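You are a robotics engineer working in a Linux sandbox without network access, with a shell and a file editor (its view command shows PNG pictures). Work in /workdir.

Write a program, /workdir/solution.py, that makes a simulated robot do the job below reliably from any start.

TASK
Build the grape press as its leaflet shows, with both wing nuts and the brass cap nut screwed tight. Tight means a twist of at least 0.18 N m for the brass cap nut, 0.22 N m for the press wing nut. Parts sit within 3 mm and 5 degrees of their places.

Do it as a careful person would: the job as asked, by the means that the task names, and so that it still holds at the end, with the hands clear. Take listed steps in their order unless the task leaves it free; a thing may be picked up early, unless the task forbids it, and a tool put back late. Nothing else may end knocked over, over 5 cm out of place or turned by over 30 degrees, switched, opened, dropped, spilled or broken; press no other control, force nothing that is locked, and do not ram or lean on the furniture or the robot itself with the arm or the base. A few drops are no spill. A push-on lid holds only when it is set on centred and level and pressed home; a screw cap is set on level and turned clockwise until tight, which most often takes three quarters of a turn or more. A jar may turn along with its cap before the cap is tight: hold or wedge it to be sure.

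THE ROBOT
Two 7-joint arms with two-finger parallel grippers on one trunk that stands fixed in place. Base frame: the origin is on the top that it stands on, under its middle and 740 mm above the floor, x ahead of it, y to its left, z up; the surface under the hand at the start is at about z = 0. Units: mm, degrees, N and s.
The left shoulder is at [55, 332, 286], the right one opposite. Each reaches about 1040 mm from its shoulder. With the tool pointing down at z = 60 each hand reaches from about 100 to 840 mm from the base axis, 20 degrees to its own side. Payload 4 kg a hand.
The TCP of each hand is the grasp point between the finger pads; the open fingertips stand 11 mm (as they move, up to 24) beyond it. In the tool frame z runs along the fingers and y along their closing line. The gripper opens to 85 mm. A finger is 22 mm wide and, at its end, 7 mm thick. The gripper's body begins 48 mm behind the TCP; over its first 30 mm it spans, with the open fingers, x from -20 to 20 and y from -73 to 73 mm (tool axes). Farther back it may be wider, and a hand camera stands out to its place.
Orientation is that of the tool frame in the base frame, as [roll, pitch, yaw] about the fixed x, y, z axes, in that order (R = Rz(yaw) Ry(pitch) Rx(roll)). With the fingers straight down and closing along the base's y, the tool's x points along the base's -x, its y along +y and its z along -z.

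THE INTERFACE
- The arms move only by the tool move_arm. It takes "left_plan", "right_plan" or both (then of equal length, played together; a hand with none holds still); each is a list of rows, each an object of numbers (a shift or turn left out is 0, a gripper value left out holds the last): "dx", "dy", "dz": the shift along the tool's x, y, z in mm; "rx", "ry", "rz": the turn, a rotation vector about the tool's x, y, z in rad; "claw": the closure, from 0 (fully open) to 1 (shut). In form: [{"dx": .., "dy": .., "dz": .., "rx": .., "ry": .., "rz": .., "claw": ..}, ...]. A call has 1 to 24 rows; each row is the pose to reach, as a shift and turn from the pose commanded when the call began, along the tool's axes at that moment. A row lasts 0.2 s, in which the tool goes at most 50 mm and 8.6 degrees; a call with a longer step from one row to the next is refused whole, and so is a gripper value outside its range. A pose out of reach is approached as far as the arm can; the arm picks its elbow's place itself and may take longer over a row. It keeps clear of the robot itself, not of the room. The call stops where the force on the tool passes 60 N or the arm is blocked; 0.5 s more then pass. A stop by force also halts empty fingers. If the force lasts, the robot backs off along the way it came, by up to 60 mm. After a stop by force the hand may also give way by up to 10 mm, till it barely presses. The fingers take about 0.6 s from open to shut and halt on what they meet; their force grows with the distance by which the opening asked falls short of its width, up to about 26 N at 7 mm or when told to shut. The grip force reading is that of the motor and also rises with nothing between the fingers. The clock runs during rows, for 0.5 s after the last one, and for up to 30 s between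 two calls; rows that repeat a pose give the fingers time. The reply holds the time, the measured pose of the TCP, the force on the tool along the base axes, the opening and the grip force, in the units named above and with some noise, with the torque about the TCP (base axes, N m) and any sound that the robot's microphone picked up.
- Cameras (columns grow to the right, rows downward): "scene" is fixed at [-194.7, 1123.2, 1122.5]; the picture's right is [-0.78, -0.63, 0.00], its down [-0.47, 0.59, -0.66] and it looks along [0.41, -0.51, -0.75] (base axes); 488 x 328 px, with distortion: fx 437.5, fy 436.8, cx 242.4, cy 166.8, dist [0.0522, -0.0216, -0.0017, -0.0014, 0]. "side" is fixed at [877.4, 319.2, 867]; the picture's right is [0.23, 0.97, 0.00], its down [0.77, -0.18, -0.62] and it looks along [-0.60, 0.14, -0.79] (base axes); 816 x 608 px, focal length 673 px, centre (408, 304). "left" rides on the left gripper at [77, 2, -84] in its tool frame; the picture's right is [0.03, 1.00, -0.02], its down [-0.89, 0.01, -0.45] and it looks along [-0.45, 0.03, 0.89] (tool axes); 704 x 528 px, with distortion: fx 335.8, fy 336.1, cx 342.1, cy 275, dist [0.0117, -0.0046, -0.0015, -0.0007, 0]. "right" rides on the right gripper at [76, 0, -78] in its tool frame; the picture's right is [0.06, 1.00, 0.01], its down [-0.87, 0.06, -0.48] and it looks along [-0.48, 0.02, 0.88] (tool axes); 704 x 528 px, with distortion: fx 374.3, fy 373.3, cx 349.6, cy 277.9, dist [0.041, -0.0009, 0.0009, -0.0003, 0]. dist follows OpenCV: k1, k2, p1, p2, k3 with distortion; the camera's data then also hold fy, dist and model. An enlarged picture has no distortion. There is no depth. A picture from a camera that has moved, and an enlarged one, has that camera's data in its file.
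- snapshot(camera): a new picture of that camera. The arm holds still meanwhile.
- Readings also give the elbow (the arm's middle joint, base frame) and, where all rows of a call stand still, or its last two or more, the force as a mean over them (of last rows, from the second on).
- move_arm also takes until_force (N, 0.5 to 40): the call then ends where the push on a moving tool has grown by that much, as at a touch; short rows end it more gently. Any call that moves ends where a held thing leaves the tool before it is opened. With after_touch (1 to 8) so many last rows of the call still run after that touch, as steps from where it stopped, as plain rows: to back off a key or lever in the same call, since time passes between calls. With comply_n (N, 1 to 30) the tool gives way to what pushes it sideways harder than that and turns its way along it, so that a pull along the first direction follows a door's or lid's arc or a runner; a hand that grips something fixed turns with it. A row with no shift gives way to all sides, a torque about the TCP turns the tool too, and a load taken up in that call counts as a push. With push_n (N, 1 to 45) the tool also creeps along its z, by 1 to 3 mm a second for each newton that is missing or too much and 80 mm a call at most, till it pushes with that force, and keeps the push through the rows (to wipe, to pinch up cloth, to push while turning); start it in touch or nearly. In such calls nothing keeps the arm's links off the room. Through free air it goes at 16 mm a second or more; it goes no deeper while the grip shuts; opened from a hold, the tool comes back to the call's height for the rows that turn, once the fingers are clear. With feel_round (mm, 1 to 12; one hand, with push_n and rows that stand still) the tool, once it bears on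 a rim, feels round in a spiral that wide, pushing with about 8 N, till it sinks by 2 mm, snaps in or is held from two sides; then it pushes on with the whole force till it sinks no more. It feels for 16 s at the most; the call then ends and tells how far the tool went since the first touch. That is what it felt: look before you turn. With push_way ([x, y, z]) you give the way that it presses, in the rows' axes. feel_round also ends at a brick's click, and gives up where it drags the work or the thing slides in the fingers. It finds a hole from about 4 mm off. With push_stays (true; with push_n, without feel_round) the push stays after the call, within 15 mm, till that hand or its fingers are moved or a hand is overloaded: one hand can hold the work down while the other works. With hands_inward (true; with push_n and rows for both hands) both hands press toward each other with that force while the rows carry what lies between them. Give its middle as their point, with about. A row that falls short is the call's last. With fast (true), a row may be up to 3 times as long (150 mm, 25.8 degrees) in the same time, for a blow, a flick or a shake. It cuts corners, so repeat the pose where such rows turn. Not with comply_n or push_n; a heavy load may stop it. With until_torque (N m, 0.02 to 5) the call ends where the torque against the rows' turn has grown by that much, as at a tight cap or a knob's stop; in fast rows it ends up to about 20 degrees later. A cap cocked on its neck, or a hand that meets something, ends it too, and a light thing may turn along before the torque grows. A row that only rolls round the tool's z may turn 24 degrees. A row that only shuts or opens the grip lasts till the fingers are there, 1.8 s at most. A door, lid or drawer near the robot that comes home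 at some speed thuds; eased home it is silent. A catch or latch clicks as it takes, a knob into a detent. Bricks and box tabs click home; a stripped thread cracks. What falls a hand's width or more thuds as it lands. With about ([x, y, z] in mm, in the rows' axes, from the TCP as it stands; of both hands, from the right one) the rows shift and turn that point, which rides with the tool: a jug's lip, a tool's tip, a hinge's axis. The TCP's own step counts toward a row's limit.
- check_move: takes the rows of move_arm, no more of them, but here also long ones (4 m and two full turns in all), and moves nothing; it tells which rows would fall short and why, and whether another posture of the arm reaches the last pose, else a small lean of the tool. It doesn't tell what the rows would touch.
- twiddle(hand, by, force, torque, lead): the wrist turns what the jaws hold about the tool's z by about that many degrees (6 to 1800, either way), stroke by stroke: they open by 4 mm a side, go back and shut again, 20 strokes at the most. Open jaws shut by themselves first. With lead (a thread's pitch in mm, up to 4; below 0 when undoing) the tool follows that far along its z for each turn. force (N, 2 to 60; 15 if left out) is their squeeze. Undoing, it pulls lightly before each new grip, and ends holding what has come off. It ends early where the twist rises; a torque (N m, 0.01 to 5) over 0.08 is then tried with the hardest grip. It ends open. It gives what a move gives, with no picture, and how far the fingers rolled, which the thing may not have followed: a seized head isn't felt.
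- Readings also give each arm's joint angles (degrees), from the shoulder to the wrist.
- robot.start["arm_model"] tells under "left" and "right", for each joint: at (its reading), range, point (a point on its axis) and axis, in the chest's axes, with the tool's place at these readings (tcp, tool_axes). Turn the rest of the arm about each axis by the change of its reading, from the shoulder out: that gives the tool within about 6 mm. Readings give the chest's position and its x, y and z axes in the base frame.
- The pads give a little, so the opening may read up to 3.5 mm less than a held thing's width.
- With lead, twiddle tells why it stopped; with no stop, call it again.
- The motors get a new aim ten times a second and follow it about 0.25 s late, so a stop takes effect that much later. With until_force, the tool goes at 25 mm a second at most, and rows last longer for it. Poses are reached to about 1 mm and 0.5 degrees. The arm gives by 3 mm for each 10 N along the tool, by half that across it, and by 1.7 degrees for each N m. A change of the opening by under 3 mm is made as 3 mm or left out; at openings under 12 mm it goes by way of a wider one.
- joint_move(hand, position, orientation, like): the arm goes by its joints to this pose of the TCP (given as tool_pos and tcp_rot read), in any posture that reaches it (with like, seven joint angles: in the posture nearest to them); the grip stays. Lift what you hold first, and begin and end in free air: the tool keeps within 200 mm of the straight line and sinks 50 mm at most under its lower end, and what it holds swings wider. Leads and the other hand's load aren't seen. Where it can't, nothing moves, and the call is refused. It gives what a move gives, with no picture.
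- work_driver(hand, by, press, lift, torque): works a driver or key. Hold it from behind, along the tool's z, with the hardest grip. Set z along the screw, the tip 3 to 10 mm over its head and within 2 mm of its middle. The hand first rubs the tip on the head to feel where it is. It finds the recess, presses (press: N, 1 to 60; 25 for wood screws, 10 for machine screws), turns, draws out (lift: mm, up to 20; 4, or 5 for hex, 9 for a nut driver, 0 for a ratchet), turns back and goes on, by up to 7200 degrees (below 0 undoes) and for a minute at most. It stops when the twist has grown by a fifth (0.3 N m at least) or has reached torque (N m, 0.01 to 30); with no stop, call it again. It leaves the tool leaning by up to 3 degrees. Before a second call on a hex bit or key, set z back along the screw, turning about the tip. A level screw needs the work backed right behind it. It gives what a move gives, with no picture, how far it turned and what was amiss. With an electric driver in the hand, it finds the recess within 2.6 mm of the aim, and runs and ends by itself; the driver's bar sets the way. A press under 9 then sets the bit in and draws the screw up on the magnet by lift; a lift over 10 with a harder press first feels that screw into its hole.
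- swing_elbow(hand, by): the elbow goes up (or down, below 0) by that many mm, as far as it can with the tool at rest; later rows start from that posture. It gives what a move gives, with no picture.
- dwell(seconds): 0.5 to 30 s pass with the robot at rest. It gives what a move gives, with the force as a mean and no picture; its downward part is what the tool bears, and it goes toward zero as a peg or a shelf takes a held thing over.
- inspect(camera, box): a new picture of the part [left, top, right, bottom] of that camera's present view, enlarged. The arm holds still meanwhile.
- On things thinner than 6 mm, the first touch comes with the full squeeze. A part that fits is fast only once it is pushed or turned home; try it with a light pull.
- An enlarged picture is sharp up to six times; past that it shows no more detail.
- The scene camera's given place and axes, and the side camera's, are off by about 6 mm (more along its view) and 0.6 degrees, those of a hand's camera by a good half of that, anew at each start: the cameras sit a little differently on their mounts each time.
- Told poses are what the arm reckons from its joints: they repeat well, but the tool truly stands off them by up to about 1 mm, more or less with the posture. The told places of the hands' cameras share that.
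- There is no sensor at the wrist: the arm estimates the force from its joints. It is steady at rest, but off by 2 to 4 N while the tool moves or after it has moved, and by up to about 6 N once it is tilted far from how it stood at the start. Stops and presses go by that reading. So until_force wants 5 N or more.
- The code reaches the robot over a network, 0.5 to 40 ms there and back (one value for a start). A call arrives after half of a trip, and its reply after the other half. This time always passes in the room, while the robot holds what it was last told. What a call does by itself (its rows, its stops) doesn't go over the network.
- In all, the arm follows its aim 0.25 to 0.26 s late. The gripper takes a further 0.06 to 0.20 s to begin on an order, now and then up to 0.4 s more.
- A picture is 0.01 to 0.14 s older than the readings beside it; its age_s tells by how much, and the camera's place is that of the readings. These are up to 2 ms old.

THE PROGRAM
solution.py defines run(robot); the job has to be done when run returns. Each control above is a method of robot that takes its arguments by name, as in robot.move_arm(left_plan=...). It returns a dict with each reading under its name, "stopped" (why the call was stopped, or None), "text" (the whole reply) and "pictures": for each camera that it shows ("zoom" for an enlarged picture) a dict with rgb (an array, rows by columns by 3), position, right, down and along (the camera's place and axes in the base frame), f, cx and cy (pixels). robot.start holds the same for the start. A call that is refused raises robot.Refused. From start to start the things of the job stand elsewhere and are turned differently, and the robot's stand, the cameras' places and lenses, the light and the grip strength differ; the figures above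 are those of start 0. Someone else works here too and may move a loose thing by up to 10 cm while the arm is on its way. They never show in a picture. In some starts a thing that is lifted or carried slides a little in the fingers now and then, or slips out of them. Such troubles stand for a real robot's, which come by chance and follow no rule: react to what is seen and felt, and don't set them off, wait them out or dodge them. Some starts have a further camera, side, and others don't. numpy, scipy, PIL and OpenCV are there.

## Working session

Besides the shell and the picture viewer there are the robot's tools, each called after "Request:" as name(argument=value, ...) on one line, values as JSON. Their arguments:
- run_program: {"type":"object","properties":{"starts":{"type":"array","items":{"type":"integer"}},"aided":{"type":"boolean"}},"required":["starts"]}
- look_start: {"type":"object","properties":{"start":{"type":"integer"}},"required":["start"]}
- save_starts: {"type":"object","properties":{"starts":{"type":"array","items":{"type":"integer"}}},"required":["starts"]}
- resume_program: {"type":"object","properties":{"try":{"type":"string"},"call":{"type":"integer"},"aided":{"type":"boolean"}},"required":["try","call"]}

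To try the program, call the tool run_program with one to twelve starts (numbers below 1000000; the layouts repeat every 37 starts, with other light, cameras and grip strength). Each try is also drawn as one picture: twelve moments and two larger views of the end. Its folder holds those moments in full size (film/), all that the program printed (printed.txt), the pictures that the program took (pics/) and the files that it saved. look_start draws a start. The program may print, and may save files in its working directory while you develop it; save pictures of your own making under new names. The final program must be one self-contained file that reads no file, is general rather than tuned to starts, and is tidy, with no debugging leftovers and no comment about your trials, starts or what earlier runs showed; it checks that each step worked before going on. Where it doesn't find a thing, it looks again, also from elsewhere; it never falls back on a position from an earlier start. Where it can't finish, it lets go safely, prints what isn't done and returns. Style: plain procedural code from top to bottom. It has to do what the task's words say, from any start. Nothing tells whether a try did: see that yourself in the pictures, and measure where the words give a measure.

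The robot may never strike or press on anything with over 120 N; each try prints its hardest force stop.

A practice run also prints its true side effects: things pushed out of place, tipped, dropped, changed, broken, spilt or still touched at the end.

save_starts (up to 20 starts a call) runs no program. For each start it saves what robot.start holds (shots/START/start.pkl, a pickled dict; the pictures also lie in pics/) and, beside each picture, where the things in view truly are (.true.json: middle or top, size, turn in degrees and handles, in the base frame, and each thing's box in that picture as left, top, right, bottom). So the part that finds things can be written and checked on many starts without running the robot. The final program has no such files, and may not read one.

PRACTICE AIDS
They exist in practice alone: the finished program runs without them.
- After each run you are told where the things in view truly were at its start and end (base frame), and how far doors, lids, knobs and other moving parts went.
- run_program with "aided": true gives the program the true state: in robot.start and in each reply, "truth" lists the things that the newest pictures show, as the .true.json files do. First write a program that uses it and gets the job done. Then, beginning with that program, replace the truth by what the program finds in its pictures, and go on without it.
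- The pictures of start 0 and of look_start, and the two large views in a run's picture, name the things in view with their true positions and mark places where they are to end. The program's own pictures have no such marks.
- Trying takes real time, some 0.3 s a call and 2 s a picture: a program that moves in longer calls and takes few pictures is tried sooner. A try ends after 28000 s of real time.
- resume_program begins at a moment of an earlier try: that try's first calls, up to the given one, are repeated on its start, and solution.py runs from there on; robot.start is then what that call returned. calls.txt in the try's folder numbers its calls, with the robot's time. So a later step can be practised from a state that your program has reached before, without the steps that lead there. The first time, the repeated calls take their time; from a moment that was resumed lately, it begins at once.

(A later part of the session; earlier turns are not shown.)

```bash
cd /workdir && cat src/h_run.py; cat dev/x_log.py
```

```text
# ---------------------------------------------------------------- keeping track of the parts

ON_SEAT = (2, 2, 0.7, 1.5, 1.5, 3)


def middle_of(job, name, pose):
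    return apply(sized(job, pose), SHAPES[name].points.mean(0))


def close_look(job, hand, name, pose):
    return look(job, hand, middle_of(job, name, pose), max(60 if name == "stave" else 45, PARTS[name].radius + 20))


def sight(job, hand, part, spread=None):
    """A close look at a part; tells whether it was seen near its known pose, and corrects that."""
    facts, screens = PARTS[part.name], bodies(job, but=[part])
    picture = close_look(job, hand, part.name, part.pose)
    spread = np.array(spread or (IN_RACK if part.name == "stave" else ON_TABLE)) * (1, 1, 1, 1, 1, facts.period > 0)
    found = locate(job, picture, part.name, part.pose, 6 if part.name == "stave" else 12, 90 if facts.lookalike else 12, spread, 2, screens)
    best = best_of([fit_round(job, picture, part.name, part.pose, np.minimum(spread, (2, 2, 2, 2, 2, 8)), screens)] + found)
    if best.score < facts.sure or best.share < 0.4:
        return False
    part.pose = best.pose @ turn(z=180 * (abs(yaw_of(inv(part.pose) @ best.pose)) > 90))
    return True


def sight_held(job, plan):
    """Measures how the part sits in the fingers; it may have slid along the pads and swung between them."""
    name, hand, screens = plan.part.name, plan.hand, bodies(job, but=[plan.part])
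    picture = close_look(job, hand, name, tool_pose(job, hand) @ plan.held)
    firm = 2 if name == "hoop" else 0.5
    twist = 8 if name == "wing nut" else 2 * (PARTS[name].period > 0)
    spread = (2, 2, 1, *((firm, 3) if abs(plan.grasp.tool[1, 1]) > 0.7 else (3, firm)), twist)
    best = fit_round(job, picture, name, picture.tool @ plan.held, spread, screens)
    if best.score < PARTS[name].sure + 0.2:
        pinch = shift(z=fingertip(plan.grasp.width) - 6)
        slides = [pinch @ shift(x, 0, z) @ turn(y=angle) @ inv(pinch) @ plan.held
                  for x, z, angle in itertools.product((-5, 0, 5), (0, 5, 10), range(-16, 17, 8))]
        for held in slides + [plan.held @ turn(z=twist * steps) for steps in (-3, -2, 2, 3)]:
            slid = fit(job, picture, name, picture.tool @ held, spread, 2, screens)
            if slid.score > best.score + 0.03:
                best = slid
    if best.score > 0.6 * PARTS[name].sure:
        plan.held = inv(picture.tool) @ best.pose
    return best.score > 0.6 * PARTS[name].sure


def move_base(job, pose):
    """Notes the base's pose, and with it the poses of the parts that sit on it."""
    for thing in job.things:
        if thing.seat is not None:
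            thing.pose = placed_on(job, pose, thing.seat)


def sight_base(job, plan):
    """Measures the base's pose from where the hand is now."""
    picture = look(job, plan.hand, apply(job.base.pose, (0, 0, 60)), 140)
    screens = bodies(job, but=[job.base, plan.part]) + [(SHAPES[plan.part.name], sized(job, picture.tool @ plan.held))]
    best = fit(job, picture, "base", job.base.pose, (1, 1, 0.3, 0.02, 0.02, 0.3), 2, screens)
    if best.score > PARTS["base"].sure and best.share > 0.15:
        move_base(job, best.pose)
    return best.score > PARTS["base"].sure


def find_again(job, part):
    """Looks for a part that is not where it was, in ever wider circles."""
    others = [thing for thing in job.things if thing is not part]
    for radius in (130, 300, 600):
        for picture in sweep(job, np.r_[part.pose[:2, 3], job.base.pose[2, 3]], radius):
            for sighting in sightings_in(job, picture, part.name):
                if not is_taken(job, sighting.pose, others):
                    part.pose = sighting.pose
                    return
    raise Stuck(f"the {part.name} is lost")


# ---------------------------------------------------------------- handling parts

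def holds(job, plan):
    return max(plan.grasp.width - 4, 2) < opening(job, plan.hand) < plan.grasp.width + 3


def take(job, plan):
    """Picks the part up, if it still lies where it was planned for."""
    hand, part = plan.hand, plan.part
    plan.source = part.pose
    if visit(job, hand, part.pose @ plan.grasp.tool @ shift(z=-HOVER)):
        set_opening(job, hand, 85)
        if not sight(job, hand, part):
            find_again(job, part)
            return False
        if not is_near(plan.source, part.pose, 6, 8):
            return False
        tool = part.pose @ plan.grasp.tool
        set_opening(job, hand, plan.grasp.open)
        if move(job, hand, tool @ shift(z=-35)) and move(job, hand, tool, 5, until_force=12):
            plan.source, plan.held = part.pose, inv(tool_pose(job, hand)) @ part.pose
            if sight_held(job, plan) and is_near(tool_pose(job, hand) @ plan.held, part.pose, 5, 10):
                set_opening(job, hand, 0)
                if holds(job, plan):
                    move(job, hand, shift(z=40) @ tool_pose(job, hand), 12)
                    return holds(job, plan)
                set_opening(job, hand, plan.grasp.open)
        move(job, hand, tool @ shift(z=-HOVER))
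    job.failed.append((hand, part.pose @ plan.grasp.tool))
    return False


def lower(job, plan, goal, lead):
    """Lowers the held part till it bears on something, eases off, and tells how far it stays above the goal.

    The hoop is twisted to and fro on its way, or it would jam on the staves."""
    hand, tool = plan.hand, goal @ inv(plan.held)
    if not move(job, hand, shift(z=lead + 5) @ tool, 15):
        return UNFIT
    twisted = plan.part.name == "hoop" and plan.seat is not None
    heights = np.linspace(lead + 5, -1.5, 97 if twisted else int(lead / 3) + 4)
    path = [shift(z=z) @ goal @ turn(z=3 * twisted * np.sin(np.pi * row / 3)) @ inv(plan.held) for row, z in enumerate(heights)]
    if follow(job, hand, path[1:], until_force=12):
        here = tool_pose(job, hand)
        follow(job, hand, [shift(z=here[2, 3] - path[-1][2, 3]) @ here])
    return tool_pose(job, hand)[2, 3] - tool[2, 3]


def insert(job, plan):
    """Carries the held part to the press and tells whether it went down onto its seat, or a nut onto its thread."""
    hand, name = plan.hand, plan.part.name
    lead, on_base = PARTS[name].lead * job.size, inv(job.base.pose) @ plan.goal
    for go, aside in zip((travel, move, move, move, move), ((0, 0), (0, 1.5), (0, -1.5), (1.5, 0), (-1.5, 0))):
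        arrived = go(job, hand, shift(z=HOVER) @ job.base.pose @ on_base @ inv(plan.held))
        if not (arrived and holds(job, plan) and sight_held(job, plan)):
            break
        sight_base(job, plan)
        plan.goal = job.base.pose @ on_base
        if lower(job, plan, plan.goal @ shift(*aside), lead) < 3 + lead * ("nut" in name):
            return holds(job, plan)
    return False


def set_down(job, plan, place):
    """Carries the held part to a place on the table or in the rack, and lowers it there."""
    plan.seat, plan.goal = None, place
    if travel(job, plan.hand, shift(z=45) @ place @ inv(plan.held)) and holds(job, plan):
        sight_held(job, plan)
        lower(job, plan, place, 22 if plan.part.name == "stave" else 5)


def let_go(job, plan):
    """Opens the fingers and backs off. The part is taken to be where it was held, or on the table below if it fell."""
    hand, part = plan.hand, plan.part
    part.pose = tool_pose(job, hand) @ plan.held
    if is_near(part.pose, plan.goal, 30, 360):
        part.pose = plan.goal @ turn(z=yaw_of(inv(plan.goal) @ part.pose))
    else:
        part.pose = shift(*part.pose[:2, 3], job.base.pose[2, 3]) @ turn(z=yaw_of(part.pose))
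    set_opening(job, hand, max(plan.grasp.open, opening(job, hand)))
    if tool_pose(job, hand)[2, 3] < TRAVEL_HEIGHT - HOVER:
        move(job, hand, tool_pose(job, hand) @ shift(z=-HOVER), 25)


def screw_wing_nut(job, plan):
    """Turns the held wing nut down by half turns. It is tight when the torque rises with its wings against the pads."""
    hand, held = plan.hand, plan.held
    held = turn(z=-wrap(yaw_of(held), 180)) @ shift(*-held[:3, 3]) @ held
    held[:3, 3] = plan.held[:3, 3]
    first, begin, stops = tool_pose(job, hand) @ held, 0, 0
    nut = first
    for _ in range(26):
        angles = np.linspace(0, min(180, 225 - begin), 25)[1:]
        rows = [{"rz": float(np.radians(angle)), "dz": float(STUD_PITCH * angle / 360)} for angle in angles]
        pushing = {"push_n": 6} if nut[2, 3] > first[2, 3] - 1 else {}
        ran = send(job, hand, rows, about=held[:3, 3].tolist(), until_torque=0.6, **pushing)
        set_opening(job, hand, 62)
        picture = look(job, hand, nut[:3, 3], 45)
        unslipped = picture.tool @ held
        best = best_of(fit(job, picture, "wing nut", unslipped @ turn(z=lag), (2, 2, 2, 1, 1, 8), 1.5) for lag in range(-24, 57, 8))
        if best.score < PARTS["wing nut"].sure:
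            return False
        nut, plan.held = best.pose, inv(picture.tool) @ best.pose
        stops = stops + 1 if not ran and yaw_of(inv(unslipped) @ nut) > 24 else 0
        if stops == 2:
            return True
        start = shift(*first[:2, 3], nut[2, 3]) @ turn(z=yaw_of(first))
        now, begin = wrap(yaw_of(inv(unslipped) @ start) - 105) + 105, wrap(yaw_of(inv(nut) @ start) - 75, 180) + 75
        way_back = [start @ turn(z=-angle) @ inv(held) for angle in np.linspace(now, begin, 12)]
        follow(job, hand, way_back, fast=True)
        follow(job, hand, way_back[-1:])
        set_opening(job, hand, 0)
    return False


def screw_cap_nut(job, plan):
    """Turns the held cap nut down and tells whether the torque rose."""
    for _ in range(6):
        job.reading = job.robot.twiddle(hand=plan.hand, by=1080, force=20, torque=0.35, lead=SPINDLE_PITCH)
        if "torque asked" in (job.reading["stopped"] or ""):
            return True
    return False


def mount(job, name, seat):
    """Puts a part on its seat, and tries again till it is seen to sit there."""
    for _ in range(10):
        plan = plan_for(job, name, seat)
        if not take(job, plan):
            continue
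        part = plan.part
        if plan.seat is None:
            set_down(job, plan, plan.goal)
        elif not insert(job, plan) and holds(job, plan):
            job.failed.append((plan.hand, plan.goal @ plan.grasp.tool))
            set_down(job, plan, plan.source)
        screw = {"wing nut": screw_wing_nut, "cap nut": screw_cap_nut}.get(name)
        tight = not screw or plan.seat is not None and holds(job, plan) and screw(job, plan)
        let_go(job, plan)
        if not sight(job, plan.hand, part, None if plan.seat is None else ON_SEAT):
            find_again(job, part)
        elif plan.seat is not None and tight:
            middle = shift(*SHAPES[name].points.mean(0))
            if is_near(part.pose @ middle, plan.goal @ turn(z=yaw_of(inv(plan.goal) @ part.pose) * bool(screw)) @ middle, 3, 5):
                part.seat = inv(sized(job, job.base.pose)) @ sized(job, plan.goal @ turn(z=yaw_of(inv(plan.goal) @ part.pose)))
                return
            if screw:
                raise Stuck(f"the {name} is tight but not on its seat")
    raise Stuck(f"the {name} could not be fitted")


# ---------------------------------------------------------------- the job

def new_job(robot):
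    job = Record(robot=robot, reading=robot.start, cameras={}, size=1.0, things=[], views_used=[], failed=[],
                 base=Record(name="base", pose=None, seat=np.eye(4)))
    for hand in SIDE:
        shot = robot.start["pictures"][hand]
        told = inv(tool_pose(job, hand)) @ camera_pose(shot)
        job.cameras[hand] = Record(told=told, mount=told, focal=shot["f"], centre=np.array([shot["cx"], shot["cy"]]),
                                   frame=np.array(shot["rgb"].shape[1::-1]))
    job.hand = min(SIDE, key=lambda hand: tool_pose(job, hand)[1, 3] * SIDE[hand])
    return job


def steps(job):
    """The parts and their seats in the leaflet's order. The slots that are hardest to get at are filled first."""
    def stretch(seat):
        return abs(min(apart(placed_on(job, job.base.pose, seat), shift(*shoulder)) for shoulder in SHOULDER.values()) - 480)

    slots = [turn(z=36 * slot) @ shift(SLOT_RADIUS, 0, FLOOR) @ turn(z=90) for slot in range(10)]
    return ([("strainer", shift(z=FLOOR))]
            + [("stave", slot) for slot in slots[::5] + sorted(slots[1:5] + slots[6:], key=stretch, reverse=True)]
            + [("hoop", shift(z=117)), ("crossbar", shift(z=116))]
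            + [("washer", shift(side * POST, 0, 176)) for side in (1, -1)]
            + [("wing nut", shift(side * POST, 0, 184)) for side in (1, -1)]
            + [("handle", shift(z=194)), ("cap nut", shift(z=208))])


def run(robot):
    job = new_job(robot)
    try:
        for _ in range(3):
            find_base(job)
            if calibrate(job):
                break
        else:
            raise Stuck("the base could not be measured")
        survey(job)
        find_staves(job)
        for name, seat in steps(job):
            mount(job, name, seat)
    except Stuck as reason:
        print("Not done:", reason)
    for hand in sorted(SIDE, key=lambda hand: hand != job.hand):
        park(job, hand)

# ======== dev logging
import time as _t, pickle as _pk
np.set_printoptions(suppress=True,linewidth=200,precision=2)
_L=Record(n=0,pics=[],fits=[],t0=_t.time(),job=None,depth=0,calls=0)
def _ps(T): return '(%.1f %.1f %.1f y%.1f l%.1f)'%(*T[:3,3],yaw_of(T),lean_of(T) if T[2,2]>-.3 else 180-lean_of(T))
def _wrap(name,after=None,before=None):
    if name not in globals(): return
    f=globals()[name]
    def g(*a,**k):
        if before: before(*a,**k)
        r=f(*a,**k)
        if after: after(r,*a,**k)
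        return r
    globals()[name]=g
def _pic(p,job,hand,frame):
    p.n=_L.n;_L.n+=1;_L.pics.append(dict(hand=hand,tool=p.tool,pose=p.pose,w=opening(job,hand),size=job.size,things=[(t.name,t.pose.copy()) for t in job.things]))
_wrap('take_picture',_pic)
_wrap('fit',lambda r,job,p,name,guess,spread,*a,**k:_L.fits.append((p.n,name,guess,r.pose,r.score,r.share,job.size,spread)))
def _send(r,job,hand,rows,**k):
    if not r or 'out of reach' in job.reading['text']: print('   !send c%d t%.1f'%(_L.calls,job.reading['time_s']),hand,len(rows),*k,(job.reading['stopped'] or '').split(';')[0][11:90].replace(' (%s hand)'%hand,'').replace('the force on the tool changed by as much as was asked','touch').replace('the torque grew by the amount asked','torque'),*[l.split('can:')[1] for l in job.reading['text'].split('\n') if 'out of reach' in l],_ps(tool_pose(job,hand)),np.round(job.reading[hand+'_joint angles']).astype(int) if 'out of reach' in job.reading['text'] else '')
_wrap('send',_send)
def _st(job): return '[t%.0f w%.0f p%d]'%(job.reading['time_s'],_t.time()-_L.t0,_L.n)
_wrap('new_job',lambda r,*a:setattr(_L,'job',r))
_wrap('find_base',lambda r,job:print(_st(job),'base',_ps(job.base.pose),job.size))
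_wrap('least_squares',lambda r,*a,**k:print('  calib n',len(r.fun)//6-2,'rms',np.sqrt((r.fun[:-12].reshape(-1,6)**2).mean(0)),r.x))
_wrap('calibrate',lambda r,job:print(_st(job),'calibrated',r,_ps(job.base.pose),'%.4f'%job.size))
_wrap('survey',lambda r,job:print(_st(job),'survey','leaflet',_ps(job.leaflet),*[t.name+_ps(t.pose) for t in job.things]))
_wrap('find_staves',lambda r,job:print(_st(job),'staves',*[_ps(t.pose) for t in job.things if t.name=='stave']))
def _tk(job,plan): print(_st(job),'TAKE',plan.part.name,_ps(plan.part.pose),plan.hand,'cost %.1f w %.0f'%(plan.cost,plan.grasp.width),'tool',_ps(plan.part.pose@plan.grasp.tool),'->',_ps(plan.goal@plan.grasp.tool))
_wrap('take',lambda r,job,plan:print('   took t%.1f'%job.reading['time_s'],r,'w %.1f'%(opening(job,plan.hand)-plan.grasp.width),job.reading[plan.hand+'_gripper_force'],job.reading[plan.hand+'_force']),_tk)
def _best(name): return max([f for f in _L.fits if f[0]==_L.n-1 and f[1]==name],key=lambda f:f[4])
def _d(A,B): E=inv(A)@B;return '%s %s'%(E[:3,3].round(1),turn_of(E).round(1))
_wrap('sight',lambda r,job,hand,part,*a:print('   sight p%d'%(_L.n-1),r,'%.2f sh %.2f'%_best(part.name)[4:6],_d(_L.was,_best(part.name)[3])),lambda job,hand,part,*a:setattr(_L,'was',part.pose))
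_wrap('sight_held',lambda r,job,plan:print('   held p%d %.2f sh %.2f'%(_L.n-1,*_best(plan.part.name)[4:6]),_d(_L.was,plan.held),'w %.1f'%(opening(job,plan.hand)-plan.grasp.width)),lambda job,plan:setattr(_L,'was',plan.held))
_wrap('sight_base',lambda r,job,plan:print('   base p%d %.2f sh %.2f'%(_L.n-1,*_best('base')[4:6]),_d(_L.was,job.base.pose)),lambda job,plan:setattr(_L,'was',job.base.pose))
_wrap('find_again',lambda r,job,part:print(_st(job),'  found again',part.name,_ps(part.pose)))
_L.snaps=[];_L.moves=[];_L.sounds=[]
def _dump(j): return {k:v for k,v in vars(j).items() if k not in('robot','reading')}
def _snap(job,name,*a): print('#%d call %d %s'%(len(_L.snaps),_L.calls,name));_L.snaps.append((_L.calls,_pk.dumps(_dump(job))))
_wrap('mount',None,_snap)
_wrap('screw_cap_nut',lambda r,job,plan:print('   tight',r,job.reading['stopped']))
def _sw(r,job,plan):
    o=[]
    for n in range(_L.n0,_L.n):
        F=[f for f in _L.fits if f[0]==n];b=max(F,key=lambda f:f[4]);o.append('%.1f/%d/%d'%((b[3][2,3]-job.base.pose[2,3])/job.size-184,yaw_of(inv(F[3][2])@b[3]),b[4]*100))
    print('   tight',r,*o)
_wrap('screw_wing_nut',_sw,lambda job,plan:setattr(_L,'n0',_L.n))
_wrap('lower',lambda r,job,plan,goal,lead:print('   short %.1f'%r,(tool_pose(job,plan.hand)-goal@inv(plan.held))[:2,3].round(1)))
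def _sr(r,job,hand):
    if abs(_L.q[2])>=65: print('   straighten',hand,_ps(tool_pose(job,hand)),np.round(_L.q).astype(int),np.round(job.reading[hand+'_joint angles']).astype(int),job.reading['stopped'],'%.1fs'%(job.reading['time_s']-_L.tq))
_wrap('straighten',_sr,lambda job,hand:(setattr(_L,'q',job.reading[hand+'_joint angles']),setattr(_L,'tq',job.reading['time_s'])))
_wrap('follow',lambda r,job,hand,poses,**k:_L.moves.append((hand,len(poses),k,r,_L.from_,poses[-1],tool_pose(job,hand),job.reading[hand+'_force'],_L.n)),lambda job,hand,poses,**k:setattr(_L,'from_',tool_pose(job,hand)))
class _R:
    def __init__(s,r): s.r=r;s.start=r.start;s.Refused=r.Refused
    def __getattr__(s,n):
        f=getattr(s.r,n)
        def g(**k):
            _L.calls+=1
            try: o=f(**k)
            except s.Refused as e: print('   refused',n,e);raise
            for l in o['text'].split('\n'):
                if 'sound' in l or 'thud' in l or 'crack' in l or 'microph' in l: print('   ~call',_L.calls,l)
            return o
        return g
_run=run
def run(robot):
    try: _run(_R(robot))
    except Exception:
        import traceback;print('CRASH',traceback.format_exc()[-900:])
    finally:
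        j=_L.job
        _pk.dump(dict(pics=_L.pics,fits=_L.fits,job=_dump(j),snaps=_L.snaps,moves=_L.moves,calls=_L.calls),open('log.pkl','wb'))
        print(_st(j),'END');print(' '*3000)
```

```bash
cd /workdir; cat dev/e6head.py dev/e7.py; cat dev/mkres.py; cat dev/lib.py; cat dev/ed.py; ls dev; ls | head -50; ls tries 2>/dev/null | tail -40
```

```text
def _begin(robot):
    job=_state(robot);plan=plan_for(job,'hoop',shift(z=117));plan.held=inv(plan.grasp.tool);plan.source=plan.part.pose
    sight_held(job,plan);on=inv(job.base.pose)@plan.goal;sight_base(job,plan);plan.goal=job.base.pose@on
    return job,plan
def _truth(job,tag=''):
    T=job.robot.snapshot(camera='scene')['truth'];o=[]
    T=T if isinstance(T,list) else T.get('things',T)
    for t in T:
        p=apply(inv(job.base.pose),t['centre'])
        if 'stave' in t['name']:
            a=np.degrees(np.arctan2(p[1],p[0]));o.append((round(a/36)%10,'%+.0f%+.0f%+.0f/%s'%(norm(p[:2])-58.1*job.size,wrap(a,36),p[2]-80*job.size,'%.0f'%t.get('tilt',0))))
        if 'hoop' in t['name']: h=(p-(0,0,133.2*job.size)).round(1),t.get('tilt',0)
    print('   T',tag,*h,*[s for _,s in sorted(o)])
def _hp(job,plan,tag):
    g=tool_pose(job,plan.hand)@plan.held if tag=='held' else plan.goal
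    p=close_look(job,plan.hand,'hoop',g);b=fit_round(job,p,'hoop',g,(2,2,2,2,2,3))
    print('   HOOP',tag,'p%d %.2f'%(p.n,b.score),_d(plan.goal,b.pose),'byTool',_d(plan.goal,tool_pose(job,plan.hand)@plan.held),(np.array(job.reading[plan.hand+'_force'])@plan.goal[:3,:3]).round(1),np.array(job.reading[plan.hand+'_torque'])@plan.goal[:3,:3])
    return b.pose
def run(robot):
    job,plan=_begin(robot);h=plan.hand
    s=np.sign(plan.grasp.tool[1,3]);P=shift(0,s*60.5*job.size,24*job.size)
    def T(z,tilt=0,xy=0,tw=0): return plan.goal@shift(np.real(xy),np.imag(xy),z)@turn(z=tw)@P@turn(x=s*tilt)@inv(P)@inv(plan.held)
    def hp(tag):
        p=close_look(job,plan.hand,'hoop',plan.goal);b=fit_round(job,p,'hoop',plan.goal,(2,2,2,2,2,3))
        print('   HOOP',tag,'p%d %.2f'%(p.n,b.score),_d(plan.goal,b.pose),'byTool',_d(plan.goal@P,tool_pose(job,plan.hand)@plan.held@P),(np.array(job.reading[plan.hand+'_force'])@plan.goal[:3,:3]).round(1),np.array(job.reading[plan.hand+'_torque'])@plan.goal[:3,:3],opening(job,h));_truth(job);return b.pose
    move(job,h,T(18),15)
    I=lambda i,x,y:np.interp(i,x,y)
    path=[T(I(i,(0,6,40,84,94),(18,9,-Z,-Z,-3.5)),TILT*I(i,(6,30,84,94),(0,1,1,0)),R*I(i,(6,18,76,86),(0,1,1,0))*np.exp(1j*np.pi*i/6),TW*I(i,(6,12,70,86),(0,1,1,0))*np.sin(np.pi*i/4)) for i in range(1,97)]
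    O=[tool_pose(job,h)]+path
    for i in range(0,96,6):
        send(job,h,rows_from(O[i],path[i:i+6]))
        if i%12 and i!=66: hp(i+6)
    set_opening(job,h,20);hp('open')
"""python3 dev/mkres.py RUN STEP|end script.py : builds solution.py that resumes with the job state of that run"""
import sys,base64,subprocess,zlib
exec(open('/workdir/dev/lib.py').read())
L=pickle.load(open(glob.glob(f'/workdir/runs/{sys.argv[1]}')[0]+'/log.pkl','rb'))
if sys.argv[2]=='end': J=pickle.dumps(L['job']);print('calls',L.get('calls'))
else:
    c,J=L['snaps'][int(sys.argv[2])];print('resume at call',c)
open('/workdir/tmp/x_res.py','w').write(f'''
import base64 as _b,zlib as _z,pickle as _pk
_STEP={sys.argv[2]!r}
def _state(robot):
    job=Record(**_pk.loads(_z.decompress(_b.b64decode({base64.b64encode(zlib.compress(J))!r}))))
    job.robot=robot;job.reading=robot.start
    if 'left_tool_pos' not in job.reading: job.reading=robot.dwell(seconds=0.5)
    _L.job=job
    return job
'''+open(sys.argv[3]).read())
subprocess.run(['/workdir/mk.sh','tmp/x_res.py','dev/x_log.py'])
import sys,glob,json,pickle,time;sys.path.insert(0,"/workdir")
for f_ in sorted(glob.glob('/workdir/src/*.py')): exec(compile(open(f_).read(),f_,'exec'))
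from mont import mont
np.set_printoptions(suppress=True,linewidth=200,precision=2)
def load(f):
    p=json.load(open(f[:-4]+'.json'));p['rgb']=cv2.imread(f)[...,::-1].copy()
    image=cv2.GaussianBlur(np.log(np.float32(p['rgb'])+20),(0,0),0.8);F=edge_field(image)
    return Record(pose=camera_pose(p),focal=p['f'],centre=np.array([p['cx'],p['cy']]),rgb=p['rgb'],image=image,edges=np.dstack([F.real,F.imag,abs(F)]),grain=4*np.median(abs(F))+2e-5,file=f)
def truth(S):
    pts={}
    for f in glob.glob(f'/workdir/shots/{S%37}/pics/*.true.json'):
        t=json.load(open(f));t=t if isinstance(t,list) else t.get('things',t)
        for o in t: pts[(o['name'],tuple(o['centre']))]=o
    return list(pts.values())
def draw(job,pic,name,pose,im=None,col=(0,255,0),k=1,screens=()):
    if im is None: im=cv2.resize(pic.rgb[...,::-1].copy(),None,fx=k,fy=k)
    T=sized(job,pose);eye=pic.pose[:3,3];P=apply(T,outline(SHAPES[name],apply(inv(T),eye))[0]);P=P[~hidden_by([(SHAPES[name],T),*screens],P,eye)]
    for u in project(pic,P): cv2.circle(im,tuple(np.round(((u+.5)*k-.5)*16).astype(int)),12,col,-1,cv2.LINE_AA,4)
    return im
def crop(pic,P,rad,size=120,im=None):
    u=project(pic,P);r=rad*pic.focal/norm(P-pic.pose[:3,3]);k=size/2/r
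    return cv2.warpAffine(pic.rgb[...,::-1].copy() if im is None else im,np.array([[k,0,size/2-k*u[0]],[0,k,size/2-k*u[1]]]),(size,size))
def opened(run):
    run=glob.glob(f'/workdir/runs/{run}')[0];L=pickle.load(open(run+'/log.pkl','rb'));job=Record(**L['job']);F=sorted(glob.glob(run+'/pics/*zoom.png'),key=lambda f:int(f.split('/')[-1].split('_')[0]))
    F=F[len(F)-len(L['pics']):]
    def pic(n):
        p=load(F[n]);d=L['pics'][n];p.tool=d['tool'];p.hand=d['hand'];p.pose=d['tool']@job.cameras[p.hand].mount;p.pose0=d['pose'];p.fingers=(fingers(round(d['w'])),p.tool);p.n=n;p.things=d['things'];return p
    return job,L,pic
def ps(T): return '(%.1f %.1f %.1f y%.1f l%.1f)'%(*T[:3,3],yaw_of(T),lean_of(T) if T[2,2]>-.3 else 180-lean_of(T))
def sub(f,a,b,n=1):
    f='/workdir/'+f;s=open(f).read();assert s.count(a)>=1,('missing',a);assert n==0 or s.count(a)==n,('count',s.count(a),a);open(f,'w').write(s.replace(a,b))
def fn(f,name,new):
    """replace top-level function"""
    import re
    f='/workdir/'+f;s=open(f).read();a=s.index('\ndef '+name+'(')+1;m=re.search(r'\n\n\n(?=\S)',s[a:]);b=a+m.start() if m else len(s.rstrip('\n'))
    s=s[:a]+new.strip('\n')+s[b:] if new.strip() else s[:a].rstrip('\n')+s[b:]
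    open(f,'w').write(s)
basic.py
cr.py
dims.py
e1.py
e2.py
e3.py
e3head.py
e4.py
e5.py
e6head.py
e7.py
e8.py
ed.py
kin.py
lib.py
mkres.py
models0.py
odd.py
ortho_all.py
ov.py
p.sh
smoke.py
smoke.sh
stats.py
t1.py
t10.py
t11.py
t12.py
t13.py
t14.py
t2.py
t3.py
t4.py
t5.py
t6.py
t7.py
t8.py
t9.py
v.py
x_hoop.py
x_log.py
x_survey.py
dev
mk.sh
mont.py
pics
runs
shots
solution.py
src
start0
tmp
```

```bash
cd /workdir && cat dev/stats.py dev/odd.py dev/smoke.py dev/smoke.sh; python3 dev/stats.py 026; ls runs | tr '\n' ' '; df -h /workdir | tail -1
```

```text
import sys,glob,re,numpy as np,collections
D=collections.defaultdict(list)
for f in glob.glob(f'/workdir/runs/{sys.argv[1]}_*/printed.txt'):
    for l in open(f):
        m=re.search(r'TAKE ([a-z ]+) \(',l)
        if m: name=m[1];ph='a';continue
        if l.startswith('   took'): ph='c'
        m=re.match(r'   (held|base|sight|guide) p\d+ (?:True |False )?([\d.]+) sh ([\d.]+) \[(.*?)\] \[(.*?)\]',l)
        if m:
            D[name,ph+m[1]].append([float(m[2]),float(m[3]),*map(float,m[4].split()),*map(float,m[5].split())])
            if ph=='a': ph='b'
np.set_printoptions(precision=1,suppress=True,linewidth=200)
for k in sorted(D):
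    A=np.array(D[k]);print('%-9s %-7s n%3d score %s med %.2f share %.2f'%(*k,len(A),' '.join('%.2f'%x for x in np.sort(A[:,0])[:3]),np.median(A[:,0]),A[:,1].min()),'mean',A[:,2:5].mean(0),'sd',A[:,2:].std(0))
"""python3 dev/odd.py RUNPREFIX : only the odd events of each try"""
import sys,glob,re
for d in sorted(glob.glob(f'/workdir/runs/{sys.argv[1]}'+('' if '_' in sys.argv[1] else '_*')),key=lambda d:int(re.search(r'start(\d+)',d)[1])):
    L=[l.rstrip() for l in open(d+'/printed.txt') if l.strip()]
    print('==',d.split('/')[-1],L[-1][:40]);step='';take=''
    for l in L:
        odd=False
        if l.startswith('#'): step=l;continue
        if 'TAKE' in l: take=l;continue
        if re.search(r'False|!send|~call|found again|Not done|CRASH|refused|Error|File "|NOTE',l) and not('nut' in step and re.search('touch|: torque',l)): odd=True
        m=re.match(r'   (held|base|sight) p.*?\[(.*?)\] \[(.*?)\]',l)
        if m:
            a,b=[max(abs(float(x)) for x in g.split()) for g in (m[2],m[3])]
            odd|=a>{'held':3.5,'base':1.8,'sight':4.5}[m[1]] or b>4
            odd|=m[1]=='base' and float(l.split()[2])<.28
        if odd: print(step.replace('call ','c'),'|',re.sub(' +',' ',l)[:170])
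"""python3 dev/smoke.py RUN [first step]: plays the steps on a kinematic mock (vision echoes its guess)"""
import sys,pickle,glob,os
src=open('/workdir/solution.py').read();a=src.index('# ======== dev logging')
exec(compile(src[:a],'solution.py','exec'))
def fit(job,picture,name,guess,spread,*a,**k):
    s=.6
    if name=='wing nut' and tuple(spread[:5])==(2,2,2,1,1): s+=.1*(abs(wrap(yaw_of(inv(picture.tool@DOWN)@guess)-32,180))<3)
    return Record(pose=guess,score=s,share=1.)
def scan(*a): return []
def take_picture(job,hand,frame):
    T=tool_pose(job,hand);return Record(tool=T,pose=T@job.cameras[hand].mount,focal=900,centre=np.array([350,260]),image=np.zeros((528,704,3)),fingers=(fingers(85),T))
exec(compile('\n'*src[:a].count('\n')+src[a:],'solution.py','exec'))
class Mock:
    class Refused(Exception): pass
    def __init__(s):
        s.T={h:from_polar(h,(72*SIDE[h],350,400,0,0,0)) for h in SIDE};s.w={h:85. for h in SIDE};s.t=0;s.width=0;s.start=s.read()
    def read(s,stopped=None,text=''):
        r=dict(stopped=stopped,text=text,time_s=s.t)
        for h in SIDE: r|={h+'_tool_pos':s.T[h][:3,3].tolist(),h+'_tcp_rot':Rotation.from_matrix(s.T[h][:3,:3]).as_euler('xyz',degrees=True).tolist(),h+'_grip_width':s.w[h],h+'_force':[0,0,0],h+'_torque':[0,0,0],h+'_gripper_force':0,h+'_joint angles':[0,0,0,0,0,0,posture(h,s.T[h])[3]*SIDE[h]]}
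        return r
    def move_arm(s,**k):
        h='left' if 'left_plan' in k else 'right';T=s.T[h];A=shift(*k.get('about',(0,0,0)));assert 0<len(k[h+'_plan'])<25
        for r in k[h+'_plan']:
            N=nudged(T@A,[r.get(c,0)*(1 if c[0]=='d' else 57.2958) for c in('dx','dy','dz','rx','ry','rz')])@inv(A)
            assert is_near(s.T[h],N,*((150,25.8) if k.get('fast') else (50,8.6))),'long row'
            e,f,w,ro=posture(h,N)
            if e>146 or e<2 or w>118 or clearance(N,round(s.w[h]),COLUMNS.points)<-3: s.bad=(h,np.round([e,f,w,ro]),_ps(N))
            s.T[h]=N;s.t+=.2
            if 'claw' in r: s.w[h]=max(85*(1-r['claw']),s.width)
        if getattr(s,'bad',0): print('   LIMIT',*s.bad);s.bad=0
        return s.read('stopped in row 3: the torque' if 'until_torque' in k else None)
    def twiddle(s,**k): return s.read('rose to the torque asked for')
    def dwell(s,**k): return s.read()
for run_ in sys.argv[1].split(','):
    L=pickle.load(open(glob.glob('/workdir/runs/'+run_)[0]+'/log.pkl','rb'));k=int(sys.argv[2]) if len(sys.argv)>2 else 0
    job=Record(**pickle.loads(L['snaps'][k][1]));job.robot=M=Mock();job.reading=M.start;_L.job=job;job.failed=[];print('==',run_)
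    if '_take' not in globals():
        _take=take
        def take(job,plan): M.width=plan.grasp.width;return _take(job,plan)
    try:
        for name,seat in steps(job)[k:]: mount(job,name,seat)
    except Stuck as e: print('STUCK',e)
#!/bin/sh
cd /workdir; python3 dev/smoke.py "$@" 2>&1 | grep -v -e '^   sight' -e '^   held' -e '^   base' -e '^   took.*True' -e '^   short' -e '^#' -e 'cost [0-4]\.' -e torque -e 'tight True' | cut -c1-200
crossbar  asight  n 11 score 0.53 0.54 0.55 med 0.55 share 0.89 mean [0.  0.1 0.5] sd [0.6 0.7 0.5 0.  0.1 0.1]
crossbar  bheld   n 11 score 0.38 0.41 0.41 med 0.44 share 0.71 mean [-0.2  0.1  0. ] sd [0.3 0.3 0.4 0.1 0.5 0.1]
crossbar  cbase   n 11 score 0.53 0.54 0.54 med 0.55 share 0.07 mean [0. 0. 0.] sd [0. 0. 0. 0. 0. 0.]
crossbar  cheld   n 11 score 0.37 0.38 0.39 med 0.41 share 0.67 mean [-0.   0.1 -0.3] sd [0.2 0.4 0.3 0.1 0.3 0. ]
crossbar  csight  n 11 score 0.41 0.46 0.48 med 0.50 share 0.86 mean [-0.1  0.  -0. ] sd [0.5 0.4 0.3 0.1 0.1 0.2]
hoop      asight  n 19 score 0.55 0.56 0.57 med 0.71 share 0.92 mean [-0.2 -0.   0.2] sd [ 0.7  0.5  0.6  0.   0.1 17.6]
hoop      bheld   n 18 score 0.52 0.61 0.62 med 0.67 share 0.53 mean [ 0.   0.1 -0.1] sd [0.3 0.3 0.4 0.1 0.1 0.1]
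hoop      cbase   n 28 score 0.40 0.40 0.42 med 0.51 share 0.34 mean [0.  0.1 0. ] sd [0.3 0.4 0.1 0.  0.  0.1]
hoop      cheld   n 28 score 0.53 0.55 0.56 med 0.61 share 0.44 mean [-0.2 -0.  -0.9] sd [1.1 0.4 1.7 0.7 3.1 0.2]
hoop      csight  n 18 score 0.58 0.59 0.62 med 0.67 share 0.87 mean [-0.6  1.3  0.9] sd [2.5 1.8 1.4 1.  1.6 1.3]
stave     asight  n123 score 0.06 0.07 0.07 med 0.61 share 0.63 mean [-0.1 -0.5 -0. ] sd [1.  1.4 0.3 0.6 0.5 1. ]
stave     bheld   n119 score 0.41 0.43 0.45 med 0.63 share 0.48 mean [ 0.6  0.1 -0.6] sd [1.2 0.5 0.7 0.3 0.7 0.3]
stave     cbase   n130 score 0.42 0.42 0.45 med 0.54 share 0.42 mean [ 0. -0.  0.] sd [0.4 0.5 0.2 0.  0.  0.1]
stave     cheld   n130 score 0.43 0.43 0.45 med 0.60 share 0.76 mean [-0.3 -0.  -0.9] sd [1.2 0.7 1.  0.5 0.6 0.4]
stave     csight  n119 score 0.48 0.50 0.52 med 0.66 share 0.63 mean [-0.2 -0.1  0.2] sd [0.9 0.5 0.3 0.5 0.5 0.3]
strainer  asight  n 17 score 0.02 0.04 0.59 med 0.67 share 1.00 mean [ 0.4  0.4 -0.7] sd [1.6 1.6 0.9 0.  0.  0. ]
strainer  bheld   n 15 score 0.02 0.05 0.53 med 0.66 share 0.83 mean [ 0.1  0.1 -0.1] sd [0.2 0.3 0.4 0.1 0.2 0. ]
strainer  cbase   n 12 score 0.44 0.49 0.51 med 0.55 share 0.50 mean [ 0.1  0.  -0.2] sd [0.3 0.3 0.5 0.  0.  0.1]
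strainer  cheld   n 12 score 0.47 0.55 0.56 med 0.61 share 0.84 mean [-0.2 -0.  -0.6] sd [0.5 0.3 2.1 0.2 0.4 0. ]
strainer  csight  n 12 score 0.58 0.61 0.65 med 0.69 share 0.70 mean [-0.  -0.1 -0.2] sd [0.6 0.7 0.4 0.2 0.2 0. ]
washer    asight  n 23 score 0.63 0.71 0.72 med 0.81 share 1.00 mean [-0.2  0.3  0.2] sd [0.8 1.3 0.4 0.  0.  0. ]
washer    bheld   n 23 score 0.62 0.69 0.76 med 0.81 share 1.00 mean [ 0.1 -0.1 -0.1] sd [0.3 0.3 0.5 0.5 0.3 0. ]
washer    cbase   n 24 score 0.38 0.39 0.44 med 0.48 share 0.03 mean [-0.2  0.  -0. ] sd [0.6 0.5 0.1 0.  0.  0.1]
washer    cheld   n 24 score 0.50 0.57 0.63 med 0.69 share 0.80 mean [-0.1  0.1 -0.4] sd [0.4 0.5 0.5 0.3 0.4 0. ]
washer    csight  n 23 score 0.02 0.71 0.73 med 0.80 share 0.64 mean [-0.1  0.1  0.1] sd [0.6 0.6 0.1 0.7 0.5 0. ]
003_start8 004_start8 005_start22 006_start22 007_start22 008_start17 009_start0 009_start1 009_start17 009_start2 009_start26 009_start3 009_start4 009_start5 009_start6 009_start7 009_start8 009_start9 010_start15 010_start3 010_start5 010_start9 011_start1 011_start3 011_start5 011_start9 012_start1 013_start1 014_start1 015_start1 016_start18 016_start3 016_start5 016_start9 017_start5 018_start5 019_start5 020_start5 021_start5 022_start1 023_start5 024_start0 024_start18 024_start3 024_start9 025_start1 025_start18 025_start3 025_start9 026_start0 026_start10 026_start11 026_start12 026_start13 026_start14 026_start2 026_start4 026_start5 026_start6 026_start7 026_start8 027_start2 028_start12 029_start12 030_start12 031_start12 032_start12 033_start12 034_start12 035_start12 036_start12 037_start12 038_start12 039_start12 040_start12 /dev/vda        252G  4.2G   78G   6% /
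```

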